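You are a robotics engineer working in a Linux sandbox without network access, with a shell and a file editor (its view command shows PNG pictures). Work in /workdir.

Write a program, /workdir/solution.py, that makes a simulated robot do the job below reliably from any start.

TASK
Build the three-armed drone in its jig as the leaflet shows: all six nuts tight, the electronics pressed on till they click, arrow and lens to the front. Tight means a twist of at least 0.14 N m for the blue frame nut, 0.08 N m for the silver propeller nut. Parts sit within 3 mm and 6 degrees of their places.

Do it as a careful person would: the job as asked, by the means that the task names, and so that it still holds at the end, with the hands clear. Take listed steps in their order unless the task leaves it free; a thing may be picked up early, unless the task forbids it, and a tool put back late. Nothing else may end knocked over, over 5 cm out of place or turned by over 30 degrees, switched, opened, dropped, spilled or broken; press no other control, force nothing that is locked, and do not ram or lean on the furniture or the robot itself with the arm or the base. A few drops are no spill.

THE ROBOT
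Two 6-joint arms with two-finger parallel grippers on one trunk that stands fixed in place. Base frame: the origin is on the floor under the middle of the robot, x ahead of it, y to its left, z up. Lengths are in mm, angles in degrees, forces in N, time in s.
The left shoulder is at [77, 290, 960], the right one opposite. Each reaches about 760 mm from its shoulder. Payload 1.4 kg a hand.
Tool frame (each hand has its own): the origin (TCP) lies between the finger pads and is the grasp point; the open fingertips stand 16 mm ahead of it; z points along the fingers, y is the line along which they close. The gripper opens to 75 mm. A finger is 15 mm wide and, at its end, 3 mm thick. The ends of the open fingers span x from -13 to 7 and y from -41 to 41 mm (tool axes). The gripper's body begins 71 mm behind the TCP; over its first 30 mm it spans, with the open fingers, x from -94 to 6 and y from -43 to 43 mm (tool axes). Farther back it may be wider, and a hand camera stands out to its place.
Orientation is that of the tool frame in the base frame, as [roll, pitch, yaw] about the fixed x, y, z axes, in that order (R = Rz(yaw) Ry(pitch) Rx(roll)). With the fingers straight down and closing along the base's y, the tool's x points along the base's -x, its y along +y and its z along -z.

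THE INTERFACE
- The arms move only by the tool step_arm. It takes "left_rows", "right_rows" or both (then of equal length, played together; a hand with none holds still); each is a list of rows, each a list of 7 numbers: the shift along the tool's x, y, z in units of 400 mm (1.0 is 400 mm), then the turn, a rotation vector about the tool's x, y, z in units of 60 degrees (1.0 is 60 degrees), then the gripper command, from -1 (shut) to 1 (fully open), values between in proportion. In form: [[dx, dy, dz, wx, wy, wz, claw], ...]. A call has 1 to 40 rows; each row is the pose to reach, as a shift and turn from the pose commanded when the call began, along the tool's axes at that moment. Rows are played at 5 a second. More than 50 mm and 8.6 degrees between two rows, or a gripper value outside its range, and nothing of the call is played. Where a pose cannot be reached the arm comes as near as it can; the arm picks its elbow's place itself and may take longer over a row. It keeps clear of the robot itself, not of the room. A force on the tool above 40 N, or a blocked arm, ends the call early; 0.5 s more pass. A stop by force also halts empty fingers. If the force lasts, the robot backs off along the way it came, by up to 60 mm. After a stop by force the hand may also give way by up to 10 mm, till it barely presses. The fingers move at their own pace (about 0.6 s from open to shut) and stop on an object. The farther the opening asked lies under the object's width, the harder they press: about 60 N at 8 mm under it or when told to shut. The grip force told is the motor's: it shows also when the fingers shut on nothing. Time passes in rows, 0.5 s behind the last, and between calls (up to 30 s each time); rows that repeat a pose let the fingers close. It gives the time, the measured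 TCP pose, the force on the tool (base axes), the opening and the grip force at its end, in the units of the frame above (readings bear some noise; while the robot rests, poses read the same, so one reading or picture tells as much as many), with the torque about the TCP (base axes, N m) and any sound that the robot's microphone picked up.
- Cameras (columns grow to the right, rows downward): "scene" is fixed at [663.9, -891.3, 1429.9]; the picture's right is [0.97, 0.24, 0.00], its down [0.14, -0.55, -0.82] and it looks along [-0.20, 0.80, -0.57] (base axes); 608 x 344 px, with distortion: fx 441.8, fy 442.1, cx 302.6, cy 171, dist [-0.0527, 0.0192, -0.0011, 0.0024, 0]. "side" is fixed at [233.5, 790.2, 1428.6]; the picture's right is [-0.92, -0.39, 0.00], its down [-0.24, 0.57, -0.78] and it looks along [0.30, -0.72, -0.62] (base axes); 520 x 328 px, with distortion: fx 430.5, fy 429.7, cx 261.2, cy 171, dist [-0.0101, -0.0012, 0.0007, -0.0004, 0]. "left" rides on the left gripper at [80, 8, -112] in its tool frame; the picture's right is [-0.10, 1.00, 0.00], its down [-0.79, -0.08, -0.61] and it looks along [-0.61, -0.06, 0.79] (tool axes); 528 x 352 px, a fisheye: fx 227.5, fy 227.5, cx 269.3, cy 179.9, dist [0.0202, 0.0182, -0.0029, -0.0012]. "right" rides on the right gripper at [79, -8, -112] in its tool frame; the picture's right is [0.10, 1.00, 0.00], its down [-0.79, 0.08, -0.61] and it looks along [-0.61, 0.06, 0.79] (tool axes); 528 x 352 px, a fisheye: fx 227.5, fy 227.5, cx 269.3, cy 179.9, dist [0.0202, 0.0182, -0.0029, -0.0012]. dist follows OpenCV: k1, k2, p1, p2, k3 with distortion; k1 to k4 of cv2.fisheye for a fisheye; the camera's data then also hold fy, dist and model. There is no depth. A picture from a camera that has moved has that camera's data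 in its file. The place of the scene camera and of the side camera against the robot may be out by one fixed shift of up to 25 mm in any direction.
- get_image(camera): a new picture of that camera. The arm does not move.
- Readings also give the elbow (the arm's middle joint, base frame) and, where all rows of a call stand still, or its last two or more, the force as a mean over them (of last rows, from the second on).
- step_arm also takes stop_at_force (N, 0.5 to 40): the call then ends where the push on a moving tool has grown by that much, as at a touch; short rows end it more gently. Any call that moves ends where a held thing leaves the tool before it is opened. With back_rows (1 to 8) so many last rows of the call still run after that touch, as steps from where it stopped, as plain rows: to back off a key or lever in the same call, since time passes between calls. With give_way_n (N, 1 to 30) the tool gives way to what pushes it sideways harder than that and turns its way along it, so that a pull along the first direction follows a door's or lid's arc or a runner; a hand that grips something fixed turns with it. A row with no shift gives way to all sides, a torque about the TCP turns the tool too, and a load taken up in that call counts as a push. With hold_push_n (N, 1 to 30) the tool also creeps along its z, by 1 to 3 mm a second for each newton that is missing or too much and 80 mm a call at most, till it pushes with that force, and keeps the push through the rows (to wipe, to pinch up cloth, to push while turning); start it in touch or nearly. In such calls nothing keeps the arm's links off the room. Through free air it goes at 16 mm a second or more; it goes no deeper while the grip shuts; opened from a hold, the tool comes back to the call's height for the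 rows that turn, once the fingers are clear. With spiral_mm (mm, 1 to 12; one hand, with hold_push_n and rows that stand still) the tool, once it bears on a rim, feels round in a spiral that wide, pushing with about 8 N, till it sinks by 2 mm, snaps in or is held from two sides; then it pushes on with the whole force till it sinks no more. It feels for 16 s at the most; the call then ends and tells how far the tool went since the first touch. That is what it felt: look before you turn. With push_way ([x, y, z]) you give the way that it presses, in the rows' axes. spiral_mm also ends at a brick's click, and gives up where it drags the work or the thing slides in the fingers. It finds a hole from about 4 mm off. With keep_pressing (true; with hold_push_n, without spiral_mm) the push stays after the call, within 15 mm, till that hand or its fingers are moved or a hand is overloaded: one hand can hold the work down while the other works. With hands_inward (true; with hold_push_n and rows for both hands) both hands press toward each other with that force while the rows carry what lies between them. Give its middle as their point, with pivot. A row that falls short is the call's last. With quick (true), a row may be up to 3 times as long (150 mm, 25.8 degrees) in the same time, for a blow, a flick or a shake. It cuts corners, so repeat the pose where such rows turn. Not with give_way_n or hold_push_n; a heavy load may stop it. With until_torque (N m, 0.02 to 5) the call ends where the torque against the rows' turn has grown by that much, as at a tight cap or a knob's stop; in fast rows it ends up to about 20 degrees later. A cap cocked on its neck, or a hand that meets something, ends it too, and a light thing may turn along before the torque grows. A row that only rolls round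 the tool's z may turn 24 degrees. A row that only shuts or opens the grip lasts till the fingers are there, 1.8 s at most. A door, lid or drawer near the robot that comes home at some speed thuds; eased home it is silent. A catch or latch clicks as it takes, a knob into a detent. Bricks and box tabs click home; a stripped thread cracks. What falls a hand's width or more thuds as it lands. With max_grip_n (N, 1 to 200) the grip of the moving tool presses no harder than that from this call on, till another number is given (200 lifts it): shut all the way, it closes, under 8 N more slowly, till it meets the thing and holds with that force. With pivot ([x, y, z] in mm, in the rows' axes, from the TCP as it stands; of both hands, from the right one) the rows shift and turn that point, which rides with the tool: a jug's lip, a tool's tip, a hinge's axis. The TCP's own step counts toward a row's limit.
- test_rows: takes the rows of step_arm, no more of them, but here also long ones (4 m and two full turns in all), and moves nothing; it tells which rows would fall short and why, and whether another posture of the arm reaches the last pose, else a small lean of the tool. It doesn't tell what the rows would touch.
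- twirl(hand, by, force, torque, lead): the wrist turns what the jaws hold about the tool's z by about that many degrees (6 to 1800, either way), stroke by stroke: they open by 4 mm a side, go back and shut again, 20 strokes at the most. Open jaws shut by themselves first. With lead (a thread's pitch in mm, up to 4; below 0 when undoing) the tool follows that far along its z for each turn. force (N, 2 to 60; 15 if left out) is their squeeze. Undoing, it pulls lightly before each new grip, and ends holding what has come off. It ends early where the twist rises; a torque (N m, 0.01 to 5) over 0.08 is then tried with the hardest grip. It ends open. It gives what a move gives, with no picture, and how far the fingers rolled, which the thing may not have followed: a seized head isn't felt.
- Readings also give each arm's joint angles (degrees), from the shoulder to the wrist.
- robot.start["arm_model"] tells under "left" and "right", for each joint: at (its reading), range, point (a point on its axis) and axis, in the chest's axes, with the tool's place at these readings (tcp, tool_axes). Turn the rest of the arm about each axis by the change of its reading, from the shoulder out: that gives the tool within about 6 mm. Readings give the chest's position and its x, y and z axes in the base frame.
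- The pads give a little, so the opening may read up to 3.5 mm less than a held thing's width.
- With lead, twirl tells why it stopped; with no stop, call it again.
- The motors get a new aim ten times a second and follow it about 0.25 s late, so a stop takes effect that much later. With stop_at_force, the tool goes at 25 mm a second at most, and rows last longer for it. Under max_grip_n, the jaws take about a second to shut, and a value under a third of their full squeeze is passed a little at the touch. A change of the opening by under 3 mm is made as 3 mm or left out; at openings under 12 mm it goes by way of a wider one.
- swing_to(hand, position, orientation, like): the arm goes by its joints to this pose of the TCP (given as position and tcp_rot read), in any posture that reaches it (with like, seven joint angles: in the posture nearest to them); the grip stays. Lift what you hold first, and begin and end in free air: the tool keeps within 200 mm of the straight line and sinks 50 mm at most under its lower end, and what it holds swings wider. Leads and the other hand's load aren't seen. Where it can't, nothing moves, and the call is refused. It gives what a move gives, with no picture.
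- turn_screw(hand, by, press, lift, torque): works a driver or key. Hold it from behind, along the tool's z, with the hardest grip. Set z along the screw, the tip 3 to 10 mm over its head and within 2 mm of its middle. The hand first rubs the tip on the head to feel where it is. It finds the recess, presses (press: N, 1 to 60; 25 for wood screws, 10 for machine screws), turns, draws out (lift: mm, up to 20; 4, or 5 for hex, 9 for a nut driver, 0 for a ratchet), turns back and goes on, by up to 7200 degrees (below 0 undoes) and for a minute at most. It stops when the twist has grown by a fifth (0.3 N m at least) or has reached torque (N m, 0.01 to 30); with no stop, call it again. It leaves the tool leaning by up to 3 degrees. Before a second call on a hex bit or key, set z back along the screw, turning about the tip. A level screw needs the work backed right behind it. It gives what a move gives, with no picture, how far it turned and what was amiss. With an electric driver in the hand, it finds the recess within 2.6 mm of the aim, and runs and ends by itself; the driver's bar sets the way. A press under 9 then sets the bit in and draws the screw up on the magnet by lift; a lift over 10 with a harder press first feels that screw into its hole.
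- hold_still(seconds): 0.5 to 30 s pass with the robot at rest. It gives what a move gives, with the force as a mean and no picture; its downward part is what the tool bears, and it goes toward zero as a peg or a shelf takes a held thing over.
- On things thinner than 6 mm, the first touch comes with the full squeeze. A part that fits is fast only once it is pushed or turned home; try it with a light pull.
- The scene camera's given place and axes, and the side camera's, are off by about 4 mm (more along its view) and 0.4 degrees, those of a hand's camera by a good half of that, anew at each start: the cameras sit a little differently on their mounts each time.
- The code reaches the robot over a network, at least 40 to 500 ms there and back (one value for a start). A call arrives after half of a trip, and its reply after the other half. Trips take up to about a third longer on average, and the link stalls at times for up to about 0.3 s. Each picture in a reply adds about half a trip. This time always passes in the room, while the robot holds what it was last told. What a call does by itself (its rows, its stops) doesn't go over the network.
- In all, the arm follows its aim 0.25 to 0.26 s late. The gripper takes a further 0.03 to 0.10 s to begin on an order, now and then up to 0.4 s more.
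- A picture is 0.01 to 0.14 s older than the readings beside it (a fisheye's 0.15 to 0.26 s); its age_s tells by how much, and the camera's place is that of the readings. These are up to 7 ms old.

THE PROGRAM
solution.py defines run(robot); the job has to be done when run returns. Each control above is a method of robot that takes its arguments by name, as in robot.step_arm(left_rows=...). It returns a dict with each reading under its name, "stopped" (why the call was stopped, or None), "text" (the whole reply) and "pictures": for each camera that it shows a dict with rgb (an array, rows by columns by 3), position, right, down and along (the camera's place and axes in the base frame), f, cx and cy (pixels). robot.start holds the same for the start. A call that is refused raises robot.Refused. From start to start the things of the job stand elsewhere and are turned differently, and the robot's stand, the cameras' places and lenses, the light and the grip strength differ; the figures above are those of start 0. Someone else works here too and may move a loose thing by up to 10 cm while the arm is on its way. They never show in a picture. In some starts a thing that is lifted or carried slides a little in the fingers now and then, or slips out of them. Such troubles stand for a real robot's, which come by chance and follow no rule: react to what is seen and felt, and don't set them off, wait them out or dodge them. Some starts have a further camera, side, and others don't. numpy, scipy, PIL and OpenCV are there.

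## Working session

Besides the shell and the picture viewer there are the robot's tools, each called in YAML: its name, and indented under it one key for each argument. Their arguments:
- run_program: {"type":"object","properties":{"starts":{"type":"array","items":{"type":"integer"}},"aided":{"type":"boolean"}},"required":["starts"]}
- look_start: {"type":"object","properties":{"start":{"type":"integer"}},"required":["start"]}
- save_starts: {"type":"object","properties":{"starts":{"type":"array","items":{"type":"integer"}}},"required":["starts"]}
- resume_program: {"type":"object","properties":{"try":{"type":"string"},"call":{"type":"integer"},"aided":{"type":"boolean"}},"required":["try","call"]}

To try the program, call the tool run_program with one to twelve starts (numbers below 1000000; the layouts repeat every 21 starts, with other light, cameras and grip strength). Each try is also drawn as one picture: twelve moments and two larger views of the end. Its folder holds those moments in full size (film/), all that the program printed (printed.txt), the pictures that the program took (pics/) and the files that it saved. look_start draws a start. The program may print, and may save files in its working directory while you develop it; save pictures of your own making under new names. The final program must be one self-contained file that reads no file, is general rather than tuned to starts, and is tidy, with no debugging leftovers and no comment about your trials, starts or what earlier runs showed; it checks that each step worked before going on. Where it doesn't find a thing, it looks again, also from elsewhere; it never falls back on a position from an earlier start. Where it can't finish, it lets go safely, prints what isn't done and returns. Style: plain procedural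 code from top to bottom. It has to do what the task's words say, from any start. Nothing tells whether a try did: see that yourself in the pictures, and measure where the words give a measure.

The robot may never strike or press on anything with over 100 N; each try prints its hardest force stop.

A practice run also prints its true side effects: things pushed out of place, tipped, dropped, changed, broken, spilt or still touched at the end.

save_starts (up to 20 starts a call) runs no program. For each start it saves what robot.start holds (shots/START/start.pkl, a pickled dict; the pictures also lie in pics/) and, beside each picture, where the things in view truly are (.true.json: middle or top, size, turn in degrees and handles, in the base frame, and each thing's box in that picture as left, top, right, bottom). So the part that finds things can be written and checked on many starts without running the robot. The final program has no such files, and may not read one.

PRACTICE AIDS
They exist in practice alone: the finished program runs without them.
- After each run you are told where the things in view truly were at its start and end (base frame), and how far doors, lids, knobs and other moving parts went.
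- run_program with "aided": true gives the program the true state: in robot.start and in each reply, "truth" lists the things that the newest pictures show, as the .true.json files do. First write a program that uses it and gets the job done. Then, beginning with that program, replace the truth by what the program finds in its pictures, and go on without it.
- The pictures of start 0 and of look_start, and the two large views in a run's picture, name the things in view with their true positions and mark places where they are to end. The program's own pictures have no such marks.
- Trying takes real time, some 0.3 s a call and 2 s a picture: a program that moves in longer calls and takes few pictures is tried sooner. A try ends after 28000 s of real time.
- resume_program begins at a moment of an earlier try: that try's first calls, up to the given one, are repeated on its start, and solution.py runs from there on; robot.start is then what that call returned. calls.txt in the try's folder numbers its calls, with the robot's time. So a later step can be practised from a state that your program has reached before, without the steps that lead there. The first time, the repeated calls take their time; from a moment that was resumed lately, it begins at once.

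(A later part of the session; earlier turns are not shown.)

```bash
cd /workdir; cat src/a_base.py src/b_solids.py src/c_models.py
```

```text
import functools
import itertools

import cv2
import numpy as np
from scipy.linalg import block_diag
from scipy.spatial.transform import Rotation

# ---------------------------------------------------------------- poses (4 x 4 matrices; mm and degrees)

UP = np.array([0.0, 0.0, 1.0])


def pose(place=(0, 0, 0), turn=(0, 0, 0)):
    """A pose from a place and a rotation vector."""
    out = np.eye(4)
    out[:3, :3] = cv2.Rodrigues(np.radians(np.array(turn, float)))[0]
    out[:3, 3] = place
    return out


def inverse(a):
    out = np.eye(4)
    out[:3, :3] = a[:3, :3].T
    out[:3, 3] = -a[:3, :3].T @ a[:3, 3]
    return out


def carry(a, points):
    return np.asarray(points, float) @ a[:3, :3].T + a[:3, 3]


def turn_of(a):
    return Rotation.from_matrix(a[:3, :3]).as_rotvec(degrees=True)


def heading(a):
    return np.degrees(np.arctan2(a[1, 0] - a[0, 1], a[0, 0] + a[1, 1]))


def lean(a):
    return np.degrees(np.arccos(np.clip(a[2, 2], -1, 1)))


def about(point, shift=(0, 0, 0), turn=(0, 0, 0)):
    """The motion that turns about a point and then shifts."""
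    return pose(np.add(point, shift), turn) @ pose(-np.asarray(point, float))


def unit(v):
    return v / (np.linalg.norm(v, axis=-1, keepdims=True) + 1e-12)


def wrap(angle, period=360.0):
    return (angle + period / 2) % period - period / 2


# ---------------------------------------------------------------- shapes, made of convex solids

def rect(x0, x1, y0, y1):
    return np.array([[x0, y0], [x1, y0], [x1, y1], [x0, y1]], float)


def disc(radius, x=0.0, y=0.0, corners=16):
    a = np.arange(corners) * 2 * np.pi / corners
    radius *= 2 / (1 + np.cos(np.pi / corners)) if corners > 8 else 1
    return np.c_[x + radius * np.cos(a), y + radius * np.sin(a)]


def solid(outline, z0, z1, colour, top=None, at=None, trust=1.0):
    """A prism or frustum over a convex outline; trust is how much its edges count in a fit."""
    n = len(outline)
    top = outline if top is None else top
    v = np.r_[np.c_[outline, np.full(n, z0)], np.c_[top, np.full(n, z1)]]
    v = v if at is None else carry(at, v)
    i = np.arange(n)
    j = (i + 1) % n
    cap = np.cross(v[1] - v[0], v[2] - v[1])
    normals = unit(np.r_[np.cross(v[j + n] - v[i], v[i + n] - v[j]), [-cap, cap]])
    offsets = np.sum(normals * v[np.r_[i, 0, n]], 1)
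    edges = np.r_[np.c_[i, j, i, np.full(n, n)], np.c_[i + n, j + n, i, np.full(n, n + 1)], np.c_[j, j + n, i, j]]
    middle = (v.min(0) + v.max(0)) / 2
    return dict(v=v, normals=normals, offsets=offsets, edges=edges, colour=np.array(colour, float), trust=trust,
                middle=middle, radius=np.linalg.norm(v - middle, axis=1).max())


def rod(radius, z0, z1, colour, x=0.0, y=0.0, top=None, **more):
    return solid(disc(radius, x, y), z0, z1, colour, None if top is None else disc(top, x, y), **more)


def shape(solids, faint=False):
    """Solids with their edges packed into arrays."""
    return dict(solids=solids, faint=faint,
                a=np.concatenate([s["v"][s["edges"][:, 0]] for s in solids]),
                b=np.concatenate([s["v"][s["edges"][:, 1]] for s in solids]),
                n1=np.concatenate([s["normals"][s["edges"][:, 2]] for s in solids]),
                n2=np.concatenate([s["normals"][s["edges"][:, 3]] for s in solids]),
                owner=np.concatenate([np.full(len(s["edges"]), k) for k, s in enumerate(solids)]),
                middle=np.array([s["middle"] for s in solids]), radius=np.array([s["radius"] for s in solids]),
                colour=np.array([s["colour"] for s in solids]), trust=np.array([s["trust"] for s in solids]))


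def merged(bodies):
    """One shape, in base axes, of (shape, pose) bodies."""
    solids = []
    for form, at in bodies:
        for s in form["solids"]:
            normals = s["normals"] @ at[:3, :3].T
            solids.append(dict(s, v=carry(at, s["v"]), middle=carry(at, s["middle"]), normals=normals,
                               offsets=s["offsets"] + normals @ at[:3, 3]))
    return shape(solids)


def cast(bodies, eye, rays):
    """What each ray meets first among (shape, pose) bodies: distance, body, solid, normal and colour."""
    far = np.full(len(rays), np.inf)
    body, part = np.full(len(rays), -1), np.full(len(rays), -1)
    normal, colour = np.tile(UP, (len(rays), 1)), np.tile(np.array(MAT, float), (len(rays), 1))
    for b, (form, at) in enumerate(bodies):
        o, d = carry(inverse(at), eye), rays @ at[:3, :3]
        to = form["middle"] - o
        square = np.sum(to * to, 1) - form["radius"] ** 2
        near = (to @ d.T > np.sqrt(np.maximum(square, 0))[:, None]) | (square < 0)[:, None]
        for k in np.flatnonzero(near.any(1)):
            s, i = form["solids"][k], np.flatnonzero(near[k])
            slope = d[i] @ s["normals"].T + 1e-12
            t = (s["offsets"] - s["normals"] @ o) / slope
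            entry = np.where(slope < 0, t, -np.inf)
            face, t_in = entry.argmax(1), entry.max(1)
            hit = (t_in < np.where(slope > 0, t, np.inf).min(1)) & (t_in > 0) & (t_in < far[i])
            i = i[hit]
            far[i], body[i], part[i], colour[i] = t_in[hit], b, k, s["colour"]
            normal[i] = s["normals"][face[hit]] @ at[:3, :3].T
    return far, body, part, normal, colour * (0.74 + 0.26 * normal[:, 2:])

# ---------------------------------------------------------------- the kit (drone axes: x to the tail, z up)

MAT, WOOD, CARBON, STEEL, SILVER = (128, 128, 128), (205, 178, 125), (58, 58, 60), (160, 160, 160), (160, 152, 138)
BLUE, NAVY, RED, YELLOW, WHITE = (35, 95, 180), (45, 42, 110), (195, 40, 35), (215, 180, 30), (215, 215, 215)
GREEN, PURPLE, BRASS, BLACK, ORANGE = (35, 125, 60), (120, 70, 180), (160, 110, 35), (25, 25, 27), (230, 105, 35)
MAT_TOP, MAT_MIDDLE, MAT_HALF = 742.0, np.array([21.5, 7]), np.array([197.5, 367])
SYMMETRY = {"frame nut": 24, "battery": 2, "receiver": 2, "antenna": 24, "GPS": 24, "propeller": 2, "propeller nut": 24}
KIT = {"arm": 3, "plate": 1, "propeller": 3, "battery": 1, "controller": 1, "camera": 1, "frame nut": 3, "receiver": 1,
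       "antenna": 1, "GPS": 1, "propeller nut": 3}
STUDS = [(0, 44), (0, -44), (64, 0)]
PINS = [(0, 20), (0, -20), (40, 0)]
POCKETS = {"camera": (-76, 6, 8, 9.5), "battery": (-42, 0, 14, 27), "controller": (2, 0, 17, 17),
           "receiver": (38, 15, 7, 9)}


def chamfered(x0, x1, y, c):
    return np.array([[x0 + c, -y], [x1 - c, -y], [x1, c - y], [x1, y - c], [x1 - c, y], [x0 + c, y], [x0, y - c], [x0, c - y]])


def peg(radius, z0, z1, colour, x=0.0, y=0.0, trust=0.5):
    return [rod(radius, z0, z1 - 2, colour, x, y, trust=trust), rod(radius, z1 - 2, z1, colour, x, y, radius / 2, trust=0)]


def bore(radius, z, x=0.0, y=0.0, trust=1.0):
    return rod(radius, z - 1, z + 0.05, (14, 14, 20), x, y, trust=trust)


def jig_shape():
    solids = [solid(rect(-64.2, 64.2, -36.3, 36.3), -0.5, 5, WOOD), solid(rect(-18.3, 18.3, -135.2, 135.2), -0.5, 5, WOOD),
              solid(rect(60, 155.2, -18.3, 18.3), -0.5, 5, WOOD)]
    solids += [solid(rect(x - 10, x + 10, y - 10, y + 10), 5, 30, WOOD) for x, y in ((0, 118), (0, -118), (138.2, 0))]
    solids += [solid(rect(x - 8.2, x + 8.2, y - 8.2, y + 8.2), 5, 27.5, (135, 135, 130), trust=0.3)
               for x in (-50, 50) for y in (-22, 22)]
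    return shape(solids)


def table_shape():
    """The table top as it shows round the mat."""
    (x0, y0), (x1, y1) = MAT_MIDDLE - MAT_HALF, MAT_MIDDLE + MAT_HALF
    return shape([solid(side, -4, -3, (106, 84, 62), trust=0) for side in (
        rect(x0 - 90, x0, y0, y1), rect(x1, x1 + 90, y0, y1), rect(x0 - 90, x1 + 90, y0 - 90, y0), rect(x0 - 90, x1 + 90, y1, y1 + 90))])


def lower_plate_shape():
    solids = [solid(chamfered(-61.8, 75.6, 29.8, 2.5), 27.5, 30, CARBON), solid(rect(-11.8, 11.8, -55.7, 55.7), 27.5, 30, CARBON)]
    for stud, pin in zip(STUDS, PINS):
        solids += peg(2.5, 30, 55.5, STEEL, *stud) + [rod(2, 30, 38.4, STEEL, *pin, trust=0.4)]
    return shape(solids)


def plate_shape():
    solids = [solid(rect(-89.9, 75.9, -29.9, 29.9), 0, 2.5, CARBON), solid(rect(-11.9, 11.9, -55.9, 55.9), 0, 2.5, CARBON),
              *peg(2, 2.5, 36, BLACK, 38, -19, 1), rod(4.2, 2.5, 6, BRASS, -78, -21), rod(2.5, 6, 14.5, BRASS, -78, -21)]
    solids += [bore(2.5, 2.5, x, y, 0.3) for x, y in STUDS]
    for x, y, a, b in POCKETS.values():
        a, b = a + 0.5, b + 0.5
        solids += [solid(side, 2.5, 7, (84, 84, 88), trust=0.3) for side in (
            rect(x - a - 1.8, x - a, y - b - 1.8, y + b + 1.8), rect(x + a, x + a + 1.8, y - b - 1.8, y + b + 1.8),
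            rect(x - a, x + a, y - b - 1.8, y - b), rect(x - a, x + a, y + b, y + b + 1.8))]
    return shape(solids)


def propeller_shape():
    half = np.array([[5, 4.7], [15, 7.3], [27, 7.6], [40, 6.1], [47, 4.1], [50.5, 1]])
    blade = np.r_[half * [1, -1], half[::-1]]
    return shape([rod(7, 0, 8, ORANGE), bore(2, 8)] + [
        solid(blade, -0.4, 0.4, ORANGE, at=pose(turn=[0, 0, a]) @ pose([0, 0, 3.5], [17, 0, 0])) for a in (0, 180)])


SHAPES = {
    "jig": jig_shape(), "table": table_shape(), "lower plate": lower_plate_shape(), "plate": plate_shape(), "propeller": propeller_shape(),
    "arm": shape([solid(rect(-32, 74, -7, 7), 0, 8.8, NAVY), rod(13.3, 0, 8.8, NAVY, 82), rod(10.5, 8.8, 21.5, BLACK, 82, trust=0.3),
                  rod(11.6, 21.5, 24.4, RED, 82), *peg(2.6, 24.4, 44.5, STEEL, 82), solid(rect(29.8, 54, -5.9, 5.9), 8.8, 12.8, RED),
                  solid(rect(40.3, 44.1, -7.1, 7.1), 0, 13.4, YELLOW), bore(2.1, 8.8), bore(2.1, 8.8, -24)]),
    "frame nut": shape([rod(8.6, 0.7, 11.8, BLUE), rod(7, 0, 0.7, BLUE, trust=0), bore(2.3, 11.8)]),
    "propeller nut": shape([rod(8.1, 0, 11, (132, 127, 116)), rod(8.1, 11, 16, SILVER, top=5.5),
                            rod(5.5, 16, 19, SILVER, top=1.5)], faint=True),
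    "controller": shape([solid(chamfered(-17, 17, 17, 1.5), 0, 14, WHITE), solid(rect(-0.5, 11.3, -3.6, 3.6), 13, 14.1, RED),
                         solid(np.array([[-12.7, 0], [-0.5, -10.4], [-0.5, 10.4]]), 13, 14.1, RED)]),
    "battery": shape([solid(chamfered(-13.8, 13.8, 26.6, 1), 0, 17.5, YELLOW)]),
    "camera": shape([solid(rect(-8, 8, -9.3, 9.3), 0, 20.8, RED), rod(5.5, 8, 17.3, (35, 35, 35), at=pose([0, 0, 13.8], [0, -90, 0]))]),
    "receiver": shape([solid(rect(-6.8, 6.8, -8.8, 8.8), 0, 14, GREEN)]),
    "antenna": shape([rod(5.7, 0, 8, BRASS), rod(1.8, 8, 36.5, BLACK), rod(7.3, 36.5, 48, PURPLE), rod(7.3, 48, 51, PURPLE, top=4, trust=0.3)]),
    "GPS": shape([rod(5.3, 0, 10, BLACK), rod(12.7, 10, 16, (35, 35, 35)), rod(12.7, 16, 19.5, (40, 40, 40), top=9.7)]),
}


def finger_shape(opening):
    """The two fingers as the cameras show them, and the gripper's body, in the tool's axes."""
    solids = [solid(rect(-94, 14, -62, 62), -130, -62, (62, 62, 62), trust=0)]
    for side in (1, -1):
        tip, waist, root = (rect(x, 6.8, *sorted((side * (opening / 2 + a), side * (opening / 2 + b))))
                            for x, a, b in ((-4.3, 0, 2.1), (-25.3, 0, 6.9), (-66, 3.1, 29)))
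        solids += [solid(waist, -12.8, 13.9, (62, 62, 62), tip), solid(root, -62, -12.8, (62, 62, 62), waist, trust=0.3)]
    return shape(solids)
```

```bash
cd /workdir; cat src/d_vision.py src/e_kinematics.py
```

```text
# ---------------------------------------------------------------- pictures, and fitting shapes to them

TINTS = np.array([[1 / 3, 1 / 3, 1 / 3], [0.9, -0.9, 0.0], [0.45, 0.45, -0.9]])


def tints_of(rgb, faint=False):
    """Brightness and two tints. Bare metal shows best by its faint warmth, so for it that is drawn out."""
    tints = np.float32(rgb) @ np.float32(TINTS.T)
    if faint:
        level = tints[..., 0]
        return np.stack([0.4 * level + 60, 0.4 * tints[..., 1], 500 * np.clip(tints[..., 2] / (level + 20), -0.1, 0.17)], -1)
    return tints


def tint_image(view, faint):
    if faint not in view["tints"]:
        view["tints"][faint] = cv2.GaussianBlur(tints_of(view["rgb"], faint), (0, 0), 0.9 if faint else 0.5)
    return view["tints"][faint]


def make_view(picture):
    """A picture with its camera's pose and lens."""
    at = np.eye(4)
    at[:3, :3] = Rotation.from_matrix(np.c_[picture["right"], picture["down"], picture["along"]]).as_matrix()
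    at[:3, 3] = picture["position"]
    return dict(at=at, f=np.array([picture["f"], picture.get("fy", picture["f"])]), c=np.array([picture["cx"], picture["cy"]]),
                k=np.array(picture.get("dist", np.zeros(5)), float), fisheye=picture.get("model") == "fisheye",
                raw=picture["rgb"], hand=None, near=[])


def pixel_grid(view, stride):
    high, wide = view["raw"].shape[:2]
    return np.moveaxis(np.mgrid[0:high:stride, 0:wide:stride][::-1], 0, -1)


def on_level(view, pixels, height):
    """Where the rays through pixels meet a level plane; far off for those that point up."""
    eye, rays = view["at"][:3, 3], unproject(view, pixels)
    return eye + rays * ((height - eye[2]) / np.minimum(rays[:, 2], -0.01))[:, None]


def balance(view, jig=None, known=()):
    """Scales a view's colours so that the mat is mid grey."""
    pixels = pixel_grid(view, 7).reshape(-1, 2)
    colours, places = view["raw"][pixels[:, 1], pixels[:, 0]].astype(float), on_level(view, pixels, MAT_TOP)
    level = colours.mean(1)
    pale = (level > 60) & (level < 240) & (np.ptp(colours, axis=1) < 0.28 * level)
    pale &= cast([*view["near"], *known], view["at"][:3, 3], unproject(view, pixels))[1] < 0
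    choices = [np.linalg.norm(places[:, :2] - [450, 0], axis=1) < reach for reach in (280, 600, 1e6)]
    if jig is not None:
        choices.insert(0, (np.abs(carry(inverse(jig), places)[:, :2] - MAT_MIDDLE) < MAT_HALF - 12).all(1))
    grey = next((np.median(colours[pale & c], 0) for c in choices if (pale & c).sum() > 25), np.array(MAT))
    view.update(rgb=view["raw"] * np.float32(MAT / grey), tints={})
    return view


def project(view, points):
    p, k = carry(inverse(view["at"]), points), view["k"]
    if view["fisheye"]:
        r = np.hypot(p[..., 0], p[..., 1]) + 1e-9
        a = np.minimum(np.arctan2(r, p[..., 2]), 1.5)
        xy = p[..., :2] * (a * np.polyval(np.r_[k[3::-1], 1], a * a) / r)[..., None]
    else:
        x, y = np.moveaxis(np.clip(p[..., :2] / np.maximum(p[..., 2:], 1), -1.2, 1.2), -1, 0)
        r = x * x + y * y
        g = 1 + r * (k[0] + r * (k[1] + r * k[4]))
        xy = np.stack([x * g + 2 * k[2] * x * y + k[3] * (r + 2 * x * x),
                       y * g + 2 * k[3] * x * y + k[2] * (r + 2 * y * y)], -1)
    return xy * view["f"] + view["c"]


def unproject(view, pixels):
    xy, k = (np.reshape(pixels, (-1, 2)) - view["c"]) / view["f"], view["k"]
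    if view["fisheye"]:
        r, a = np.linalg.norm(xy, axis=1) + 1e-9, np.linspace(0, 1.5, 600)
        a = np.interp(r, a * np.polyval(np.r_[k[3::-1], 1], a * a), a)
        rays = np.c_[xy * (np.sin(a) / r)[:, None], np.cos(a)]
    else:
        rays = unit(np.c_[cv2.undistortPoints(xy[:, None], np.eye(3), k)[:, 0], np.ones(len(xy))])
    return rays @ view["at"][:3, :3].T


def in_picture(view, pixels, margin=4):
    high, wide = view["raw"].shape[:2]
    inside = (pixels > margin).all(-1) & (pixels[..., 0] < wide - 1 - margin) & (pixels[..., 1] < high - 1 - margin)
    return inside & (np.linalg.norm(pixels - [wide / 2, high / 2], axis=-1) < (wide / 2 - 12 if view["fisheye"] else wide))


def sample(image, pixels):
    grid = np.float32(pixels).reshape(len(pixels), -1, 2)
    return cv2.remap(image, grid, None, cv2.INTER_LINEAR, borderMode=cv2.BORDER_REPLICATE).reshape(
        pixels.shape[:-1] + image.shape[2:])


def outline(view, form, at, others=(), spacing=2.0, most=900):
    """Points on the edges of a shape that the view should show, with the step in colour to expect across each."""
    eye = view["at"][:3, 3]
    to = carry(inverse(at), eye) - form["a"]
    f1, f2 = np.sum(form["n1"] * to, 1) > 0, np.sum(form["n2"] * to, 1) > 0
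    crease = f1 & f2 & (np.sum(form["n1"] * form["n2"], 1) < 0.6)
    e = np.flatnonzero(((f1 != f2) | crease) & (form["trust"][form["owner"]] > 0))
    length = np.linalg.norm(form["b"][e] - form["a"][e], axis=1) / np.linalg.norm(to[e], axis=1) * view["f"][0]
    ends = np.cumsum(length)
    marks = np.arange(0.3, ends[-1], max(spacing, ends[-1] / most))
    k = np.searchsorted(ends, marks)
    e, share = e[k], 1 - (ends[k] - marks) / length[k]
    local = form["a"][e] + share[:, None] * (form["b"][e] - form["a"][e])
    points, along = carry(at, local), unit(form["b"][e] - form["a"][e]) @ at[:3, :3].T
    pixels, far = project(view, points), np.linalg.norm(points - eye, axis=1)
    across = unit(np.cross(points - eye, along)) * (0.7 * far / view["f"][0])[:, None]
    tangent = unit(project(view, points + 0.1 * along) - pixels)
    normal = np.c_[-tangent[:, 1], tangent[:, 0]]
    normal *= np.sign(np.sum(normal * (project(view, points + across) - pixels), 1))[:, None]
    met = cast([(form, at), *view["near"], *others], eye, unit(np.r_[points - across, points + across] - eye))
    depth, body, part, facing, colour = [m.reshape((2, len(e)) + m.shape[1:]) for m in met]
    own = (body == 0) & (part == form["owner"][e])
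    hidden = ~own & (depth < far - 2.5)
    plain = (np.abs(colour[0] - colour[1]).max(1) < 5) & (np.sum(facing[0] * facing[1], 1) > 0.8) & (body >= 0).all(0)
    plain |= form["faint"] & (body == 0).all(0)
    keep = own.any(0) & ~hidden.any(0) & ~plain & in_picture(view, pixels)
    found = dict(edge=e, local=local, pixels=pixels, normal=normal, trust=form["trust"][form["owner"][e]],
                 step=tints_of(colour[1], form["faint"]) - tints_of(colour[0], form["faint"]))
    return {name: values[keep] for name, values in found.items()}


def edge_strength(step, level, edges):
    """How well steps in colour (points x ... x 3) answer the expected ones."""
    form = (len(step),) + (1,) * (step.ndim - 2)
    want = edges["step"].reshape(form + (3,))
    sure = np.clip((np.linalg.norm(want, axis=-1) - 15) / 35, 0, 0.9)
    agree = np.maximum(np.sum(step * unit(want), -1), 0)
    return (sure * agree + 0.7 * (1 - sure) * np.linalg.norm(step, axis=-1)) * 150 / (level + 50)


def find_edges(image, edges, reach):
    """For each outline point, how far along its normal the picture shows the edge, and how clearly."""
    t = np.arange(-reach - 1, reach + 1.01, 0.5)
    line = sample(image, edges["pixels"][:, None] + t[:, None] * edges["normal"][:, None])
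    strength = edge_strength(line[:, 2:] - line[:, :-2], line[:, 1:-1, 0], edges)
    left, mid, right, t = strength[:, :-2], strength[:, 1:-1], strength[:, 2:], t[2:-2]
    peaks = np.where((mid >= left) & (mid > right), np.sqrt(mid) * np.exp(-0.5 * (t / (0.7 * reach)) ** 2), 0)
    i, k = np.arange(len(peaks)), peaks.argmax(1)
    left, mid, right = left[i, k], mid[i, k], right[i, k]
    fine = np.clip(0.25 * (right - left) / (2 * mid - left - right + 1e-6), -0.3, 0.3)
    return t[k] + fine, np.where(peaks[i, k] > 0, np.clip((mid - 2.5) / 9, 0, 1), 0)


def edge_rates(view, points, normal):
    """How far edge points move along their normals in the picture for each mm of shift."""
    base = project(view, points)
    return np.stack([np.sum((project(view, points + 0.05 * d) - base) * normal, 1) / 0.05 for d in np.eye(3)], 1)


def freedom(pivot, slack, axes=np.eye(3), usual=np.zeros(6)):
    """A way in which things may move together: by about slack (three mm, three degrees, along axes) from a usual motion."""
    frame = np.kron(np.eye(2), axes)
    return dict(pivot=pivot, x=np.zeros(6), usual=usual, stiff=frame @ np.diag(np.maximum(slack, 1e-3) ** -2.0) @ frame.T)


def motion(chain):
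    return functools.reduce(np.matmul, [about(way["pivot"], way["x"][:3], way["x"][3:]) for way in chain], np.eye(4))


def adjust(views, things, others, reaches, worth=1.0):
    """Sets the freedoms of views (view, chain) and things (shape, pose, chain) so that the edges lie on the pictures.

    Gives for each view and thing the share of edges that do, and their number.
    """
    ways = list({id(way): way for entry in (*things, *views) for way in entry[-1]}.values())
    stiff, usual = block_diag(*[way["stiff"] for way in ways]), np.concatenate([way["usual"] for way in ways])
    shares, counts, normal_matrix = np.zeros(len(views) * len(things)), np.zeros(len(views) * len(things)), stiff
    for reach in reaches:
        placed, found = [(form, motion(chain) @ at) for form, at, chain in things], []
        for v, (view, own) in enumerate(views):
            view = dict(view, at=motion(own) @ view["at"], near=[(form, motion(own) @ at) for form, at in view["near"]])
            for k, (form, at) in enumerate(placed):
                edges = outline(view, form, at, placed[:k] + placed[k + 1:] + list(others))
                if len(edges["edge"]) > 3:
                    points = carry(at, edges["local"])
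                    rate = edge_rates(view, points, edges["normal"])
                    rates = [np.c_[rate, np.radians(np.cross(points - way["pivot"] - way["x"][:3], rate))]
                             * (any(way is w for w in things[k][2]) - any(way is w for w in own)) for way in ways]
                    found.append((np.hstack(rates), *find_edges(tint_image(view, form["faint"]), edges, reach), edges["trust"],
                                  np.full(len(rate), v * len(things) + k), np.full(len(rate), 0.9 + 0.4 * form["faint"])))
        if found:
            rates, gaps, clear, trust, owner, near = map(np.concatenate, zip(*found))
            x, step = np.concatenate([way["x"] for way in ways]), np.zeros(len(usual))
            for scale in np.geomspace(0.6 * reach, max(0.15 * reach, 0.35), 6):
                weight = worth * clear * trust / (1 + ((gaps - rates @ step) / scale) ** 2) ** 2 / max(0.5, scale) ** 2
                normal_matrix = (rates.T * weight) @ rates + stiff
                step = np.linalg.solve(normal_matrix, (rates.T * weight) @ gaps - stiff @ (x - usual))
            for way, value in zip(ways, (x + step).reshape(-1, 6)):
                way["x"] = value
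            counts = np.bincount(owner, trust, len(counts))
            good = trust * np.minimum(2 * clear, 1) * (np.abs(gaps - rates @ step) < near)
            shares = np.bincount(owner, good, len(counts)) / (counts + 1e-9)
    cov = np.linalg.inv(normal_matrix)
    for k, way in enumerate(ways):
        way["cov"] = cov[6 * k:6 * k + 6, 6 * k:6 * k + 6]
    return shares.reshape(len(views), -1), counts.reshape(len(views), -1)


def fit(views, form, at, slack, others=(), reaches=(4, 2.5, 1.5), pivot=None, prior=None, axes=np.eye(3)):
    """The pose near a prior one at which a shape's edges lie on the views, and the share that do."""
    prior = at if prior is None else prior
    way, moved = freedom(prior[:3, 3] if pivot is None else pivot, slack, axes), at @ inverse(prior)
    way["x"] = np.r_[carry(moved, way["pivot"]) - way["pivot"], turn_of(moved)]
    shares, counts = adjust([(view, []) for view in views], [(form, prior, [way])], others, reaches)
    return motion([way]) @ prior, np.sum(shares * counts) / (counts.sum() + 1e-9)


def slide(view, form, at, span, others=(), rolls=(0,)):
    """The shape's pose after the turn about the camera that best lays its outline on the picture."""
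    eye, best = view["at"][:3, 3], (-1, at)
    edges = outline(view, form, at, others, most=450)
    if len(edges["edge"]) < 8:
        return at
    stride = 1.0 if span < 12 else 2.0
    soft = cv2.GaussianBlur(tint_image(view, form["faint"]), (0, 0), 0.6 * stride)
    points = carry(at, edges["local"])
    centre = points.mean(0)
    sight = unit(centre - eye)
    side = unit(np.cross(sight, view["at"][:3, 1]))
    basis = np.array([side, np.cross(sight, side)]) * np.degrees(1 / view["f"][0])
    flow = np.stack([project(view, carry(about(eye, turn=b), points)) - edges["pixels"] for b in basis], 1)
    line = np.arange(-span, span + 0.1, stride)
    grid = np.stack(np.meshgrid(line, line), -1).reshape(-1, 2)
    for roll in rolls:
        rolled = about(eye, turn=sight * roll)
        spots = project(view, carry(rolled, points))[:, None] + grid @ flow
        a, b = (sample(soft, spots + s * stride * edges["normal"][:, None]) for s in (-0.8, 0.8))
        score = edges["trust"] @ np.tanh(edge_strength(b - a, (a[..., 0] + b[..., 0]) / 2, edges) / 30)
        score *= 1 - 0.12 * np.sum(grid ** 2, 1) / span ** 2
        if score.max() > best[0]:
            best = (score.max(), about(eye, turn=grid[score.argmax()] @ basis) @ rolled @ at)
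    return best[1]


# ---------------------------------------------------------------- the arms' geometry

HANDS = ("left", "right")
SHOULDER = {"left": np.array([60.0, 300, 960]), "right": np.array([60.0, -300, 960])}
UPPER, FORE, BEND, WRIST, HAND, STEP = 264.0, 252.24, 13.76, 74.0, 166.6, 44.0


def tool_at(place, yaw=0.0, pitch=0.0):
    """The tool pose with level closing line whose fingers point down, and by pitch toward the heading yaw."""
    return pose(place, [0, 0, yaw]) @ pose(turn=[0, 180 - pitch, 0])


def joints_for(hand, at):
    """Joint angles for tool poses (... x 4 x 4), and how many mm of stretch the arm has left."""
    x, z = at[..., :3, 0], at[..., :3, 2]
    w = at[..., :3, 3] - STEP * x - HAND * z - SHOULDER[hand]
    swing = np.arctan2(w[..., 1], w[..., 0])
    out = np.stack([np.cos(swing), np.sin(swing), 0 * swing], -1)
    across = np.cross(UP, out)
    dip = np.arctan2(np.sum(z * out, -1), z[..., 2]) % (2 * np.pi)
    r, h = np.hypot(w[..., 0], w[..., 1]) - 20 - WRIST * np.sin(dip), w[..., 2] - WRIST * np.cos(dip)
    elbow = np.arccos(np.clip((r * r + h * h - UPPER ** 2 - FORE ** 2) / (2 * UPPER * FORE), -1, 1))
    lift = np.arctan2(r, h) - np.arctan2(FORE * np.sin(elbow), UPPER + FORE * np.cos(elbow))
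    x0 = np.cos(dip)[..., None] * out - np.sin(dip)[..., None] * UP
    roll = np.arctan2(np.sum(x * np.cross(z, x0), -1), np.sum(x * x0, -1))
    q = np.stack([swing, lift, elbow, dip - lift - elbow, np.arcsin(np.clip(np.sum(z * across, -1), -1, 1)), roll], -1)
    return np.degrees(q) + [0, 0, BEND, -BEND, 90, 0], UPPER + FORE - np.hypot(r, h)


def tool_for(hand, q):
    swing, lift, elbow, wrist, sway, roll = np.radians(q)
    out, across = np.array([np.cos(swing), np.sin(swing), 0]), np.array([-np.sin(swing), np.cos(swing), 0])
    upper, fore, last = (np.sin(a) * out + np.cos(a) * UP for a in (lift, lift + elbow - np.radians(BEND), lift + elbow + wrist))
    z, x0 = np.sin(sway) * last - np.cos(sway) * across, np.cross(across, last)
    x = np.cos(roll) * x0 + np.sin(roll) * np.cross(z, x0)
    at = np.eye(4)
    at[:3, :3] = np.c_[x, np.cross(z, x), z]
    at[:3, 3] = SHOULDER[hand] + 20 * out + UPPER * upper + FORE * fore + WRIST * last + HAND * z + STEP * x
    return at


def ease(hand, at):
    """How much room (about mm or degrees) tool poses leave to the arm's limits; below 0 they are out of reach."""
    q, stretch = joints_for(hand, at)
    return np.min([stretch, 88 - abs(q[..., 3]), 85 - abs(q[..., 4] - 90), 118 - abs(q[..., 5]), 165 - q[..., 2],
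                   100 - abs(q[..., 0]), q[..., 1] + 40], 0)
```

```bash
cd /workdir; cat src/f_motion.py src/g_finding.py
```

```text
# ---------------------------------------------------------------- moving and looking with a hand
# The readings differ from the true pose by six joint offsets, sag at three joints and a shift of the whole arm.
# One Kalman filter learns these for both arms, and the jig's x, y and heading, from pictures of the jig.

ERRORS = np.array([0, -0.35, 0.5, 0, 0, 0, 0.5, -0.4, 0.9, 0, 0, 1.5])
ERRORS_SPREAD = np.array([0.7, 0.5, 0.5, 2.2, 1.8, 2, 0.2, 0.2, 0.25, 15, 8, 4])
ERRORS_DRIFT = np.array([0.04, 0.04, 0.04, 0.08, 0.08, 0.08, 0.02, 0.02, 0.02, 0.15, 0.15, 0.15])
OWN = {"left": slice(3, 15), "right": slice(15, 27)}
PLAY = np.array([0.15, 0.12, 0.15, 0.25, 0.25, 0.3])
STIFFNESS = np.array([1400, 1400, 1400, 175, 175, 175])  # N mm per degree


class Setback(Exception):
    """A step did not work; the text tells why."""


def gap(a, b):
    """Shift and turn from pose b to pose a."""
    return np.r_[a[:3, 3] - b[:3, 3], turn_of(a @ inverse(b))]


def raised(at, height):
    return pose([0, 0, height]) @ at


def take_readings(job, reply):
    heard = " ".join(line for line in reply.get("text", "").splitlines() if line.startswith("heard"))
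    job["clicks"] += heard.count("snap") + heard.count("click") - heard.count("pop")
    for hand in HANDS:
        if hand + "_position" in reply:
            read = pose(reply[hand + "_position"])
            read[:3, :3] = Rotation.from_euler("xyz", reply[hand + "_tcp_rot"], degrees=True).as_matrix()
            job[hand].update(read=read, width=reply[hand + "_gripper_width"], force=np.array(reply[hand + "_ft_force"]),
                             torque=np.array(reply[hand + "_wrist_torque"]))


def joint_errors(q, errors):
    wrist = 0.5 * np.sin(np.radians(q[1] + q[2] + q[3]))
    elbow = 0.63 * np.sin(np.radians(q[1] + q[2] - BEND)) + wrist
    return errors[:6] + np.r_[0, errors[6:9] * [0.66 * np.sin(np.radians(q[1])) + elbow, elbow, 2 * wrist], 0, 0]


def true_pose(job, hand, read=None, model=None):
    read, errors = job[hand]["read"] if read is None else read, (job["model"] if model is None else model)[OWN[hand]]
    q = joints_for(hand, read)[0]
    return pose(errors[9:]) @ tool_for(hand, q + joint_errors(q, errors)) @ inverse(tool_for(hand, q)) @ read


def wish(job, hand):
    """The true pose that the present command stands for."""
    return true_pose(job, hand, job[hand]["aim"])


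def command_for(job, hand, at):
    errors = job["model"][OWN[hand]]
    q = read = joints_for(hand, pose(-errors[9:]) @ at)[0]
    for _ in range(2):
        read = q - joint_errors(read, errors)
    return tool_for(hand, read)


def line(a, b, step=40.0, turn=7.0):
    """Poses in a straight line from a (left out) to b."""
    way = gap(b, a)
    n = int(max(np.linalg.norm(way[:3]) / step, np.linalg.norm(way[3:]) / turn)) + 1
    return [about(a[:3, 3], way[:3] * k / n, way[3:] * k / n) @ a for k in range(1, n + 1)]


def move(job, hand, way, **options):
    """Plays a way of true tool poses as rows; a number in it sets the opening. Tells whether all rows were played."""
    arm = job[hand]
    aims, longest = [(arm["aim"], arm["opening"])], 3 if options.get("quick") else 1
    for step in way:
        aim, opening = aims[-1]
        aims += [(at, opening) for at in line(aim, command_for(job, hand, step), 48 * longest, 8.3 * longest)
                 ] if np.ndim(step) else [(aim, step)]
    for first in range(1, len(aims), 40):
        steps = [(inverse(arm["aim"]) @ aim, opening) for aim, opening in aims[first:first + 40]]
        rows = [np.r_[at[:3, 3] / 400, turn_of(at) / 60, np.clip(opening / 37.5 - 1, -1, 1)].tolist() for at, opening in steps]
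        reply = job["robot"].step_arm(**{hand + "_rows": rows}, **options)
        take_readings(job, reply)
        arm["aim"], arm["opening"] = aims[first + len(steps) - 1]
        short = bool(reply["stopped"]) or any("out of reach" in name for name in reply)
        if short:
            stay(job, hand, reply[hand + "_joint angles"])
        if arm["held"] and arm["opening"] == 0 and ("left the tool" in reply["text"] or arm["width"] < 0.5 * arm["held"]["width"] - 1):
            part, arm["held"] = arm["held"], None
            forget(job, part, true_pose(job, hand)[:3, 3])
            raise Setback(f"the {part['kind']} slipped out of the fingers")
        if short:
            return False
    return True


def stay(job, hand, joints):
    """Makes a hand's present pose the commanded one, which is not known after a stop."""
    at = job[hand]["aim"] = job[hand]["read"]
    try:
        take_readings(job, job["robot"].swing_to(hand=hand, position=at[:3, 3].tolist(), like=list(joints),
                                                 orientation=Rotation.from_matrix(at[:3, :3]).as_euler("xyz", degrees=True).tolist()))
    except job["robot"].Refused:
        pass


def forget(job, part, place):
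    """Strikes a part from the list of known ones, and notes where to look for it first."""
    job["parts"] = [p for p in job["parts"] if p is not part]
    job["lost"].append(place)


def pushed(hand, at, point, force):
    """The pose to wish for so that a hand that is stopped at a pose pushes with a force (a vector) at a point."""
    q, tip = joints_for(hand, at)[0], pose(carry(inverse(at), point))
    return tool_for(hand, q + force @ np.degrees(rates_of(lambda q: tool_for(hand, q) @ tip, q)[:3]) / STIFFNESS)


def slide_to(job, hand, at, step=40.0, rest=0, **options):
    return move(job, hand, line(wish(job, hand), at, step) + [at] * rest, **options)


def find_mount(job, hand, picture):
    """The camera's pose on its hand, corrected by where the picture shows the fingers."""
    view, fingers = balance(make_view(picture)), finger_shape(job[hand]["width"])
    view["at"] = inverse(job[hand]["read"]) @ view["at"]
    at, share = fit([view], fingers, slide(view, fingers, np.eye(4), 8), [2, 2, 3, 0.25, 0.25, 0.25], reaches=(4, 3, 2, 1.5),
                       pivot=view["at"][:3, 3], prior=np.eye(4), axes=view["at"][:3, :3])
    return inverse(at) @ view["at"] if share > 0.4 else view["at"]


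def place_view(job, view, tool):
    arm = job[view["hand"]]
    view.update(tool=tool, at=tool @ arm["mount"], near=[(finger_shape(view["width"]), tool)])


def snap(job, hand, picture=None):
    """A picture of a hand's camera, placed by the readings."""
    if picture is None:
        reply = job["robot"].get_image(camera=hand)
        take_readings(job, reply)
        picture = reply["pictures"][hand]
    view = make_view(picture)
    view.update(hand=hand, read=job[hand]["read"], width=job[hand]["width"], seen=None)
    place_view(job, view, true_pose(job, hand))
    return balance(view, job["jig"], bodies(job, near=view["tool"][:3, 3]) + carried(job, view))


def bodies(job, *left_out, near=None, radius=260):
    """Shapes and poses of the jig and of the parts that stand somewhere."""
    out = [(SHAPES[p["kind"]], p["at"]) for p in job["parts"] if p["state"] != "held"
           and not any(p is q for q in left_out) and (near is None or np.linalg.norm(p["at"][:3, 3] - near) < radius)]
    return out if job["jig"] is None else [(SHAPES["jig"], job["jig"])] + out


def carried(job, view):
    part = job[view["hand"]]["held"]
    return [(SHAPES[part["kind"]], view["tool"] @ part["grip"])] if part else []


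def rates_of(function, x):
    base = function(x)
    return np.array([gap(function(x + 0.01 * d), base) / 0.01 for d in np.eye(len(x))]).T


def learn(job, mismatch, cov):
    """Updates the model so that a pair of poses that depend on it agrees, unless they are far too far apart."""
    rates = rates_of(lambda model: mismatch(model)[0], job["model"]) - rates_of(lambda model: mismatch(model)[1], job["model"])
    error, weight = gap(*mismatch(job["model"])), np.linalg.inv(rates @ job["doubt"] @ rates.T + cov)
    if error @ weight @ error < 60:
        gain = job["doubt"] @ rates.T @ weight
        job.update(model=job["model"] - gain @ error, doubt=job["doubt"] - gain @ rates @ job["doubt"])
    else: say("OUTLIER", error)  #DBG


def jig_pose(model):
    return pose([model[0], model[1], MAT_TOP + 1], [0, 0, model[2]])


def goal_of(seat):
    return seat["base"]["at"] @ pose(seat["place"], [0, 0, seat["yaw"]])


def offset(kind, at, goal):
    """Shift and turn from a part's pose to a goal; round parts and propellers may have any heading."""
    miss = gap(goal, at)
    if SYMMETRY.get(kind, 1) > 2 or kind == "propeller":
        miss[3:] = np.degrees(np.cross(at[:3, 2], goal[:3, 2]))
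    return miss


def play_of(job, part):
    """The freedom of a part of the drone: its play on its seat, and not far from where it was seen last."""
    pivot, axes = part["at"][:3, 3], job["jig"][:3, :3]
    way, stay = freedom(pivot, part["play"], axes), freedom(pivot, [0.7, 0.7, 1, 1.5, 1.5, 1], axes)
    pull = way["stiff"] @ offset(part["kind"], part["at"], goal_of(part["seat"]))
    return dict(way, stiff=way["stiff"] + stay["stiff"], usual=np.linalg.solve(way["stiff"] + stay["stiff"], pull))


def sight(job, views, wide=False):
    """Fits views and the drone's parts to the jig and to each other, and learns the arms' errors from that.

    Gives the share of the jig's and the drone's edges that the first view shows where they should be.
    """
    drone, chains = [p for p in job["parts"] if p["state"] == "fitted"], {}
    for part in sorted(drone, key=lambda p: p["at"][2, 3]):
        chains[id(part)] = chains.get(id(part["seat"]["base"]), []) + [play_of(job, part)]
    things = [(SHAPES["jig"], job["jig"], [])] + [(SHAPES[p["kind"]], p["at"], chains[id(p)]) for p in drone]
    whole = merged([thing[:2] for thing in things])
    hidden = [(SHAPES[p["kind"]], p["at"]) for p in job["parts"] if p["state"] == "loose"] + carried(job, views[0])
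    hidden, ways = hidden + views[0]["near"] * (len(views) > 1), []
    for view in views:
        way = freedom(view["tool"][:3, 3], [12, 12, 12, 5, 5, 5] if wide else [1.5, 1.5, 1.5, 0.7, 0.7, 0.7])
        turn = inverse(slide(view, whole, np.eye(4), *((36, hidden, (-5, -2.5, 0, 2.5, 5)) if wide else (8, hidden))))
        ways.append(dict(way, x=np.r_[carry(turn, way["pivot"]) - way["pivot"], turn_of(turn)]))
    shares, counts = adjust([(view, [way]) for view, way in zip(views, ways)], things, hidden,
                            (8, 6, 4, 3, 2, 1.5) if wide else (5, 3, 2, 1.5), 0.2)
    share = np.sum(shares * counts, 1) / np.maximum(counts.sum(1), 100)
    say("    sight", share, counts.sum(1).round(), *[w["x"] for w in ways])  #DBG
    if share[0] > 0.45:
        for part in drone:
            part["at"] = motion(chains[id(part)]) @ part["at"]
        for view, way, good in zip(views, ways, share > 0.45):
            if good:
                place_view(job, view, motion([way]) @ view["tool"])
                anchor(job, view, way["cov"])
    return share[0]


def anchor(job, view, cov):
    """Learns from the pose that a view was found to have against the jig."""
    hand, seen = view["hand"], inverse(job["jig"]) @ view["tool"]
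    play = rates_of(lambda q: tool_for(hand, q), joints_for(hand, view["read"])[0]) * PLAY
    job["doubt"][OWN[hand], OWN[hand]] += np.diag(ERRORS_DRIFT ** 2)
    learn(job, lambda model: (jig_pose(model) @ seen, true_pose(job, hand, view["read"], model)),
          cov + play @ play.T + np.diag([0.2, 0.2, 0.2, 0.02, 0.02, 0.02]))
    view["seen"] = seen


def observe(job, hand):
    view = snap(job, hand)
    sight(job, [view])
    return view

# ---------------------------------------------------------------- finding things by their colours

# Ranges of hue, saturation and value.
COLOURS = {"wood": (32, 47, 0.17, 0.5, 115, 999), "blue": (208, 229, 0.38, 1, 75, 999), "navy": (231, 255, 0.3, 1, 35, 999),
           "purple": (256, 290, 0.3, 1, 60, 999), "red": (-12, 12, 0.42, 1, 60, 999), "orange": (13, 29, 0.6, 1, 130, 999),
           "yellow": (43, 58, 0.52, 1, 85, 999), "green": (100, 165, 0.3, 1, 40, 999), "white": (-20, 340, 0, 0.15, 178, 999),
           "dark": (-20, 340, 0, 0.4, 0, 90), "metal": (-20, 340, 0, 0.27, 75, 205)}
CELL = 2.0


def has_colour(rgb, name):
    hue, saturation, value = np.moveaxis(cv2.cvtColor(np.float32(rgb), cv2.COLOR_RGB2HSV), -1, 0)
    a, b, c, d, e, f = COLOURS[name]
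    return ((hue - a) % 360 <= b - a) & (c <= saturation) & (saturation <= d) & (e <= value) & (value <= f)


def colour_mask(view, name):
    """The pixels of a colour; metal is told from the mat by being a little warmer than its surroundings."""
    if name not in view:
        rgb = cv2.GaussianBlur(view["rgb"], (0, 0), 1.0 if name == "metal" else 0.6)
        view[name] = has_colour(rgb, name)
        if name == "metal":
            warmth = tint_image(view, True)[..., 2]
            view[name] &= warmth > np.clip(cv2.medianBlur(np.uint8(warmth + 50), 45), 35, 60) - 34.0
            view[name] &= cv2.dilate(warmth, np.ones((3, 3))) < 75
    return np.float32(view[name])


def level_grid(half):
    return np.pad(np.moveaxis(np.mgrid[-half[0]:half[0] + 0.1:CELL, -half[1]:half[1] + 0.1:CELL], 0, -1), ((0, 0), (0, 0), (0, 1)))


def top_view(form, rest):
    """A resting shape as seen from above: for its main colours their name, height and cells, and all of its cells."""
    floor = level_grid([CELL * (np.linalg.norm(carry(rest, form["a"])[:, :2], axis=1).max() // CELL + 5)] * 2)
    far, body, part = (m.reshape(floor.shape[:2]) for m in cast([(form, rest)], 1e5 * UP, unit(floor.reshape(-1, 3) - 1e5 * UP))[:3])
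    layers = [(name, has_colour(form["colour"][part], name) & (body >= 0)) for name in COLOURS]
    layers = [(name, own) for name, own in layers if own.sum() > (0.9 if name == "metal" else 0.1) * (body >= 0).sum()]
    return [(name, np.median(1e5 - far[own]), np.float32(own)) for name, own in layers], np.float32(body >= 0)


def colour_map(views, name, area, half):
    """How much the views show a colour at each cell of a level area around a pose."""
    cells, total, weights = carry(area, level_grid(half)), 0, 1e-4
    for view in views:
        to = view["at"][:3, 3] - cells[::3, ::3]
        sharp = (to[..., 2] / np.linalg.norm(to, axis=-1) ** 3 * view["f"][0] ** 2) ** 1.5
        both = cv2.warpAffine(np.float32(np.dstack([project(view, cells[::3, ::3]), sharp])), 3 * np.eye(2, 3), cells.shape[1::-1],
                              borderMode=cv2.BORDER_REPLICATE)
        weight = both[..., 2] * cv2.remap(view["free"], both[..., :2], None, cv2.INTER_LINEAR)
        total, weights = total + weight * sample(colour_mask(view, name), both[..., :2]), weights + weight
    return np.float32(total / weights)


def mask_out(view, known):
    """Takes the pixels that known things cover out of the view's free ones."""
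    if "free" not in view:
        pixels = pixel_grid(view, 2)
        view.update(rays=unproject(view, pixels), free=np.float32(in_picture(view, pixel_grid(view, 1), 1)))
    high, wide = view["free"].shape
    clear = np.float32(cast(known, view["at"][:3, 3], view["rays"])[1] < 0).reshape((high + 1) // 2, -1)
    view["free"] *= cv2.resize(cv2.erode(clear, np.ones((3, 3))), (wide, high), interpolation=cv2.INTER_NEAREST)


def search(views, form, rest, area, half, yaws, count):
    """The poses in an area at which a shape's colours match the views best, with their scores."""
    layers, whole = top_view(form, rest)
    maps = [colour_map(views, name, raised(area, height), half) for name, height, own in layers]
    ring = cv2.dilate(whole, np.ones((9, 9))) - cv2.dilate(whole, np.ones((3, 3)))
    best = turn = -np.ones_like(maps[0])
    for yaw in yaws:
        spin = cv2.getRotationMatrix2D((len(whole) // 2,) * 2, float(yaw), 1)
        patterns = [cv2.warpAffine(own / own.sum() - 0.8 * ring / ring.sum() - 0.3 * (whole - own) / whole.sum(), spin, own.shape)
                    for name, height, own in layers]
        scores = [cv2.filter2D(seen, -1, pattern, borderType=cv2.BORDER_CONSTANT) for seen, pattern in zip(maps, patterns)]
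        score = (np.mean(scores, 0) + np.min(scores, 0)) / 2
        best, turn = np.maximum(score, best), np.where(score > best, yaw, turn)
    peaks = np.argwhere((best == cv2.dilate(best, np.ones((9, 9)))) & (best > 0.1))
    peaks = sorted(map(tuple, peaks), key=lambda cell: -best[cell])[:count]
    return [(best[cell], area @ pose([*(np.array(cell) * CELL - half), 0], [0, 0, turn[cell]]) @ rest) for cell in peaks]


def fit_part(job, part, at, views, slack, span=0):
    """The share of a standing part's edges that the views show near a pose, and the pose at which they do."""
    form = SHAPES[part["kind"]]
    others = bodies(job, part, near=at[:3, 3]) + carried(job, views[-1]) + [(SHAPES["table"], job["jig"])]
    start = slide(views[-1], form, at, span, others) if span else at
    return fit(views, form, start, slack, others, (5, 3, 2, 1.5) if span else (3, 2, 1.5), carry(at, form["middle"].mean(0)), at)[::-1]


def refit(job, part, views, slack, span=0):
    """Corrects a standing part's pose from views. Tells what share of its edges is where it should be."""
    share, at = fit_part(job, part, part["at"], views, slack, span)
    if share > 0.3:
        part["at"] = at
    return share


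def best_views(views, form, at):
    """The three views that show a shape best, the best one last."""
    points = carry(at, form["middle"])

    def worth(view):
        to = view["at"][:3, 3] - points
        return np.mean(sample(view["free"], project(view, points)) * to[:, 2] / np.linalg.norm(to, axis=1) ** 3)
    ranked = sorted(views, key=worth)[-3:]
    return [view for view in ranked if worth(view) >= 0.3 * worth(ranked[-1])]


def missing(job, kind):
    return KIT[kind] - sum(part["kind"] == kind for part in job["parts"])


def confirm(job, kind, at, views):
    """The part near a pose, or turned on the spot, that fits the best views best, and the share of its edges found."""
    form, best = SHAPES[kind], (0, None)
    views, middle = best_views(views, form, at), carry(at, (form["a"].min(0) + form["a"].max(0)) / 2)
    slack = [4, 4, 6, 4, 4, 8] if kind == "plate" else [4, 4, 0.7, 1, 1, 8]
    for yaw in {"plate": (0, 180), "camera": (0, 90, 180, 270), "controller": (0, 90, 180, 270), "receiver": (0, 90)}.get(kind, (0,)):
        for height in (0, 6) if kind == "plate" else (0,):
            trials = [dict(kind=kind, state="loose", at=about(middle, height * UP, yaw * UP) @ at) for view in views]
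            share = np.mean([refit(job, part, [view], slack, 5) for part, view in zip(trials, views)])
            best = (share, trials[-1]) if share > best[0] else best
    return best


def find_parts(job, views, area, half):
    """Looks in the views for the parts whose place is not known."""
    for view in views:
        view.pop("free", None)
        mask_out(view, view["near"] + bodies(job) + carried(job, view))
    for kind in KIT:
        if missing(job, kind):
            form, yaws = SHAPES[kind], range(0, 360 // SYMMETRY.get(kind, 1), 8 if kind in ("arm", "plate", "propeller") else 15)
            found = search(views, form, np.eye(4), area, half, yaws, missing(job, kind) + (7 if kind == "propeller nut" else 2))
            found = [(score, *confirm(job, kind, at, views)) for score, at in found if score > 0.4 * found[0][0]]
            for score, share, part in sorted(found, key=lambda entry: -entry[0] - 2 * entry[1]):
                apart = share > 0.3 and all(np.linalg.norm(p["at"][:3, 3] - part["at"][:3, 3]) > 14 for p in job["parts"] if p["kind"] == kind)
                take = missing(job, kind) and apart and score + 2 * share > 1.45 + 0.35 * form["faint"]
                if part: say("  found" if take else "     no", kind, score, share, part["at"][:3, 3], heading(part["at"]), lean(part["at"]))  #DBG
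                if take:
                    job["parts"].append(part)
                    for view in views:
                        mask_out(view, [(form, part["at"])])
```

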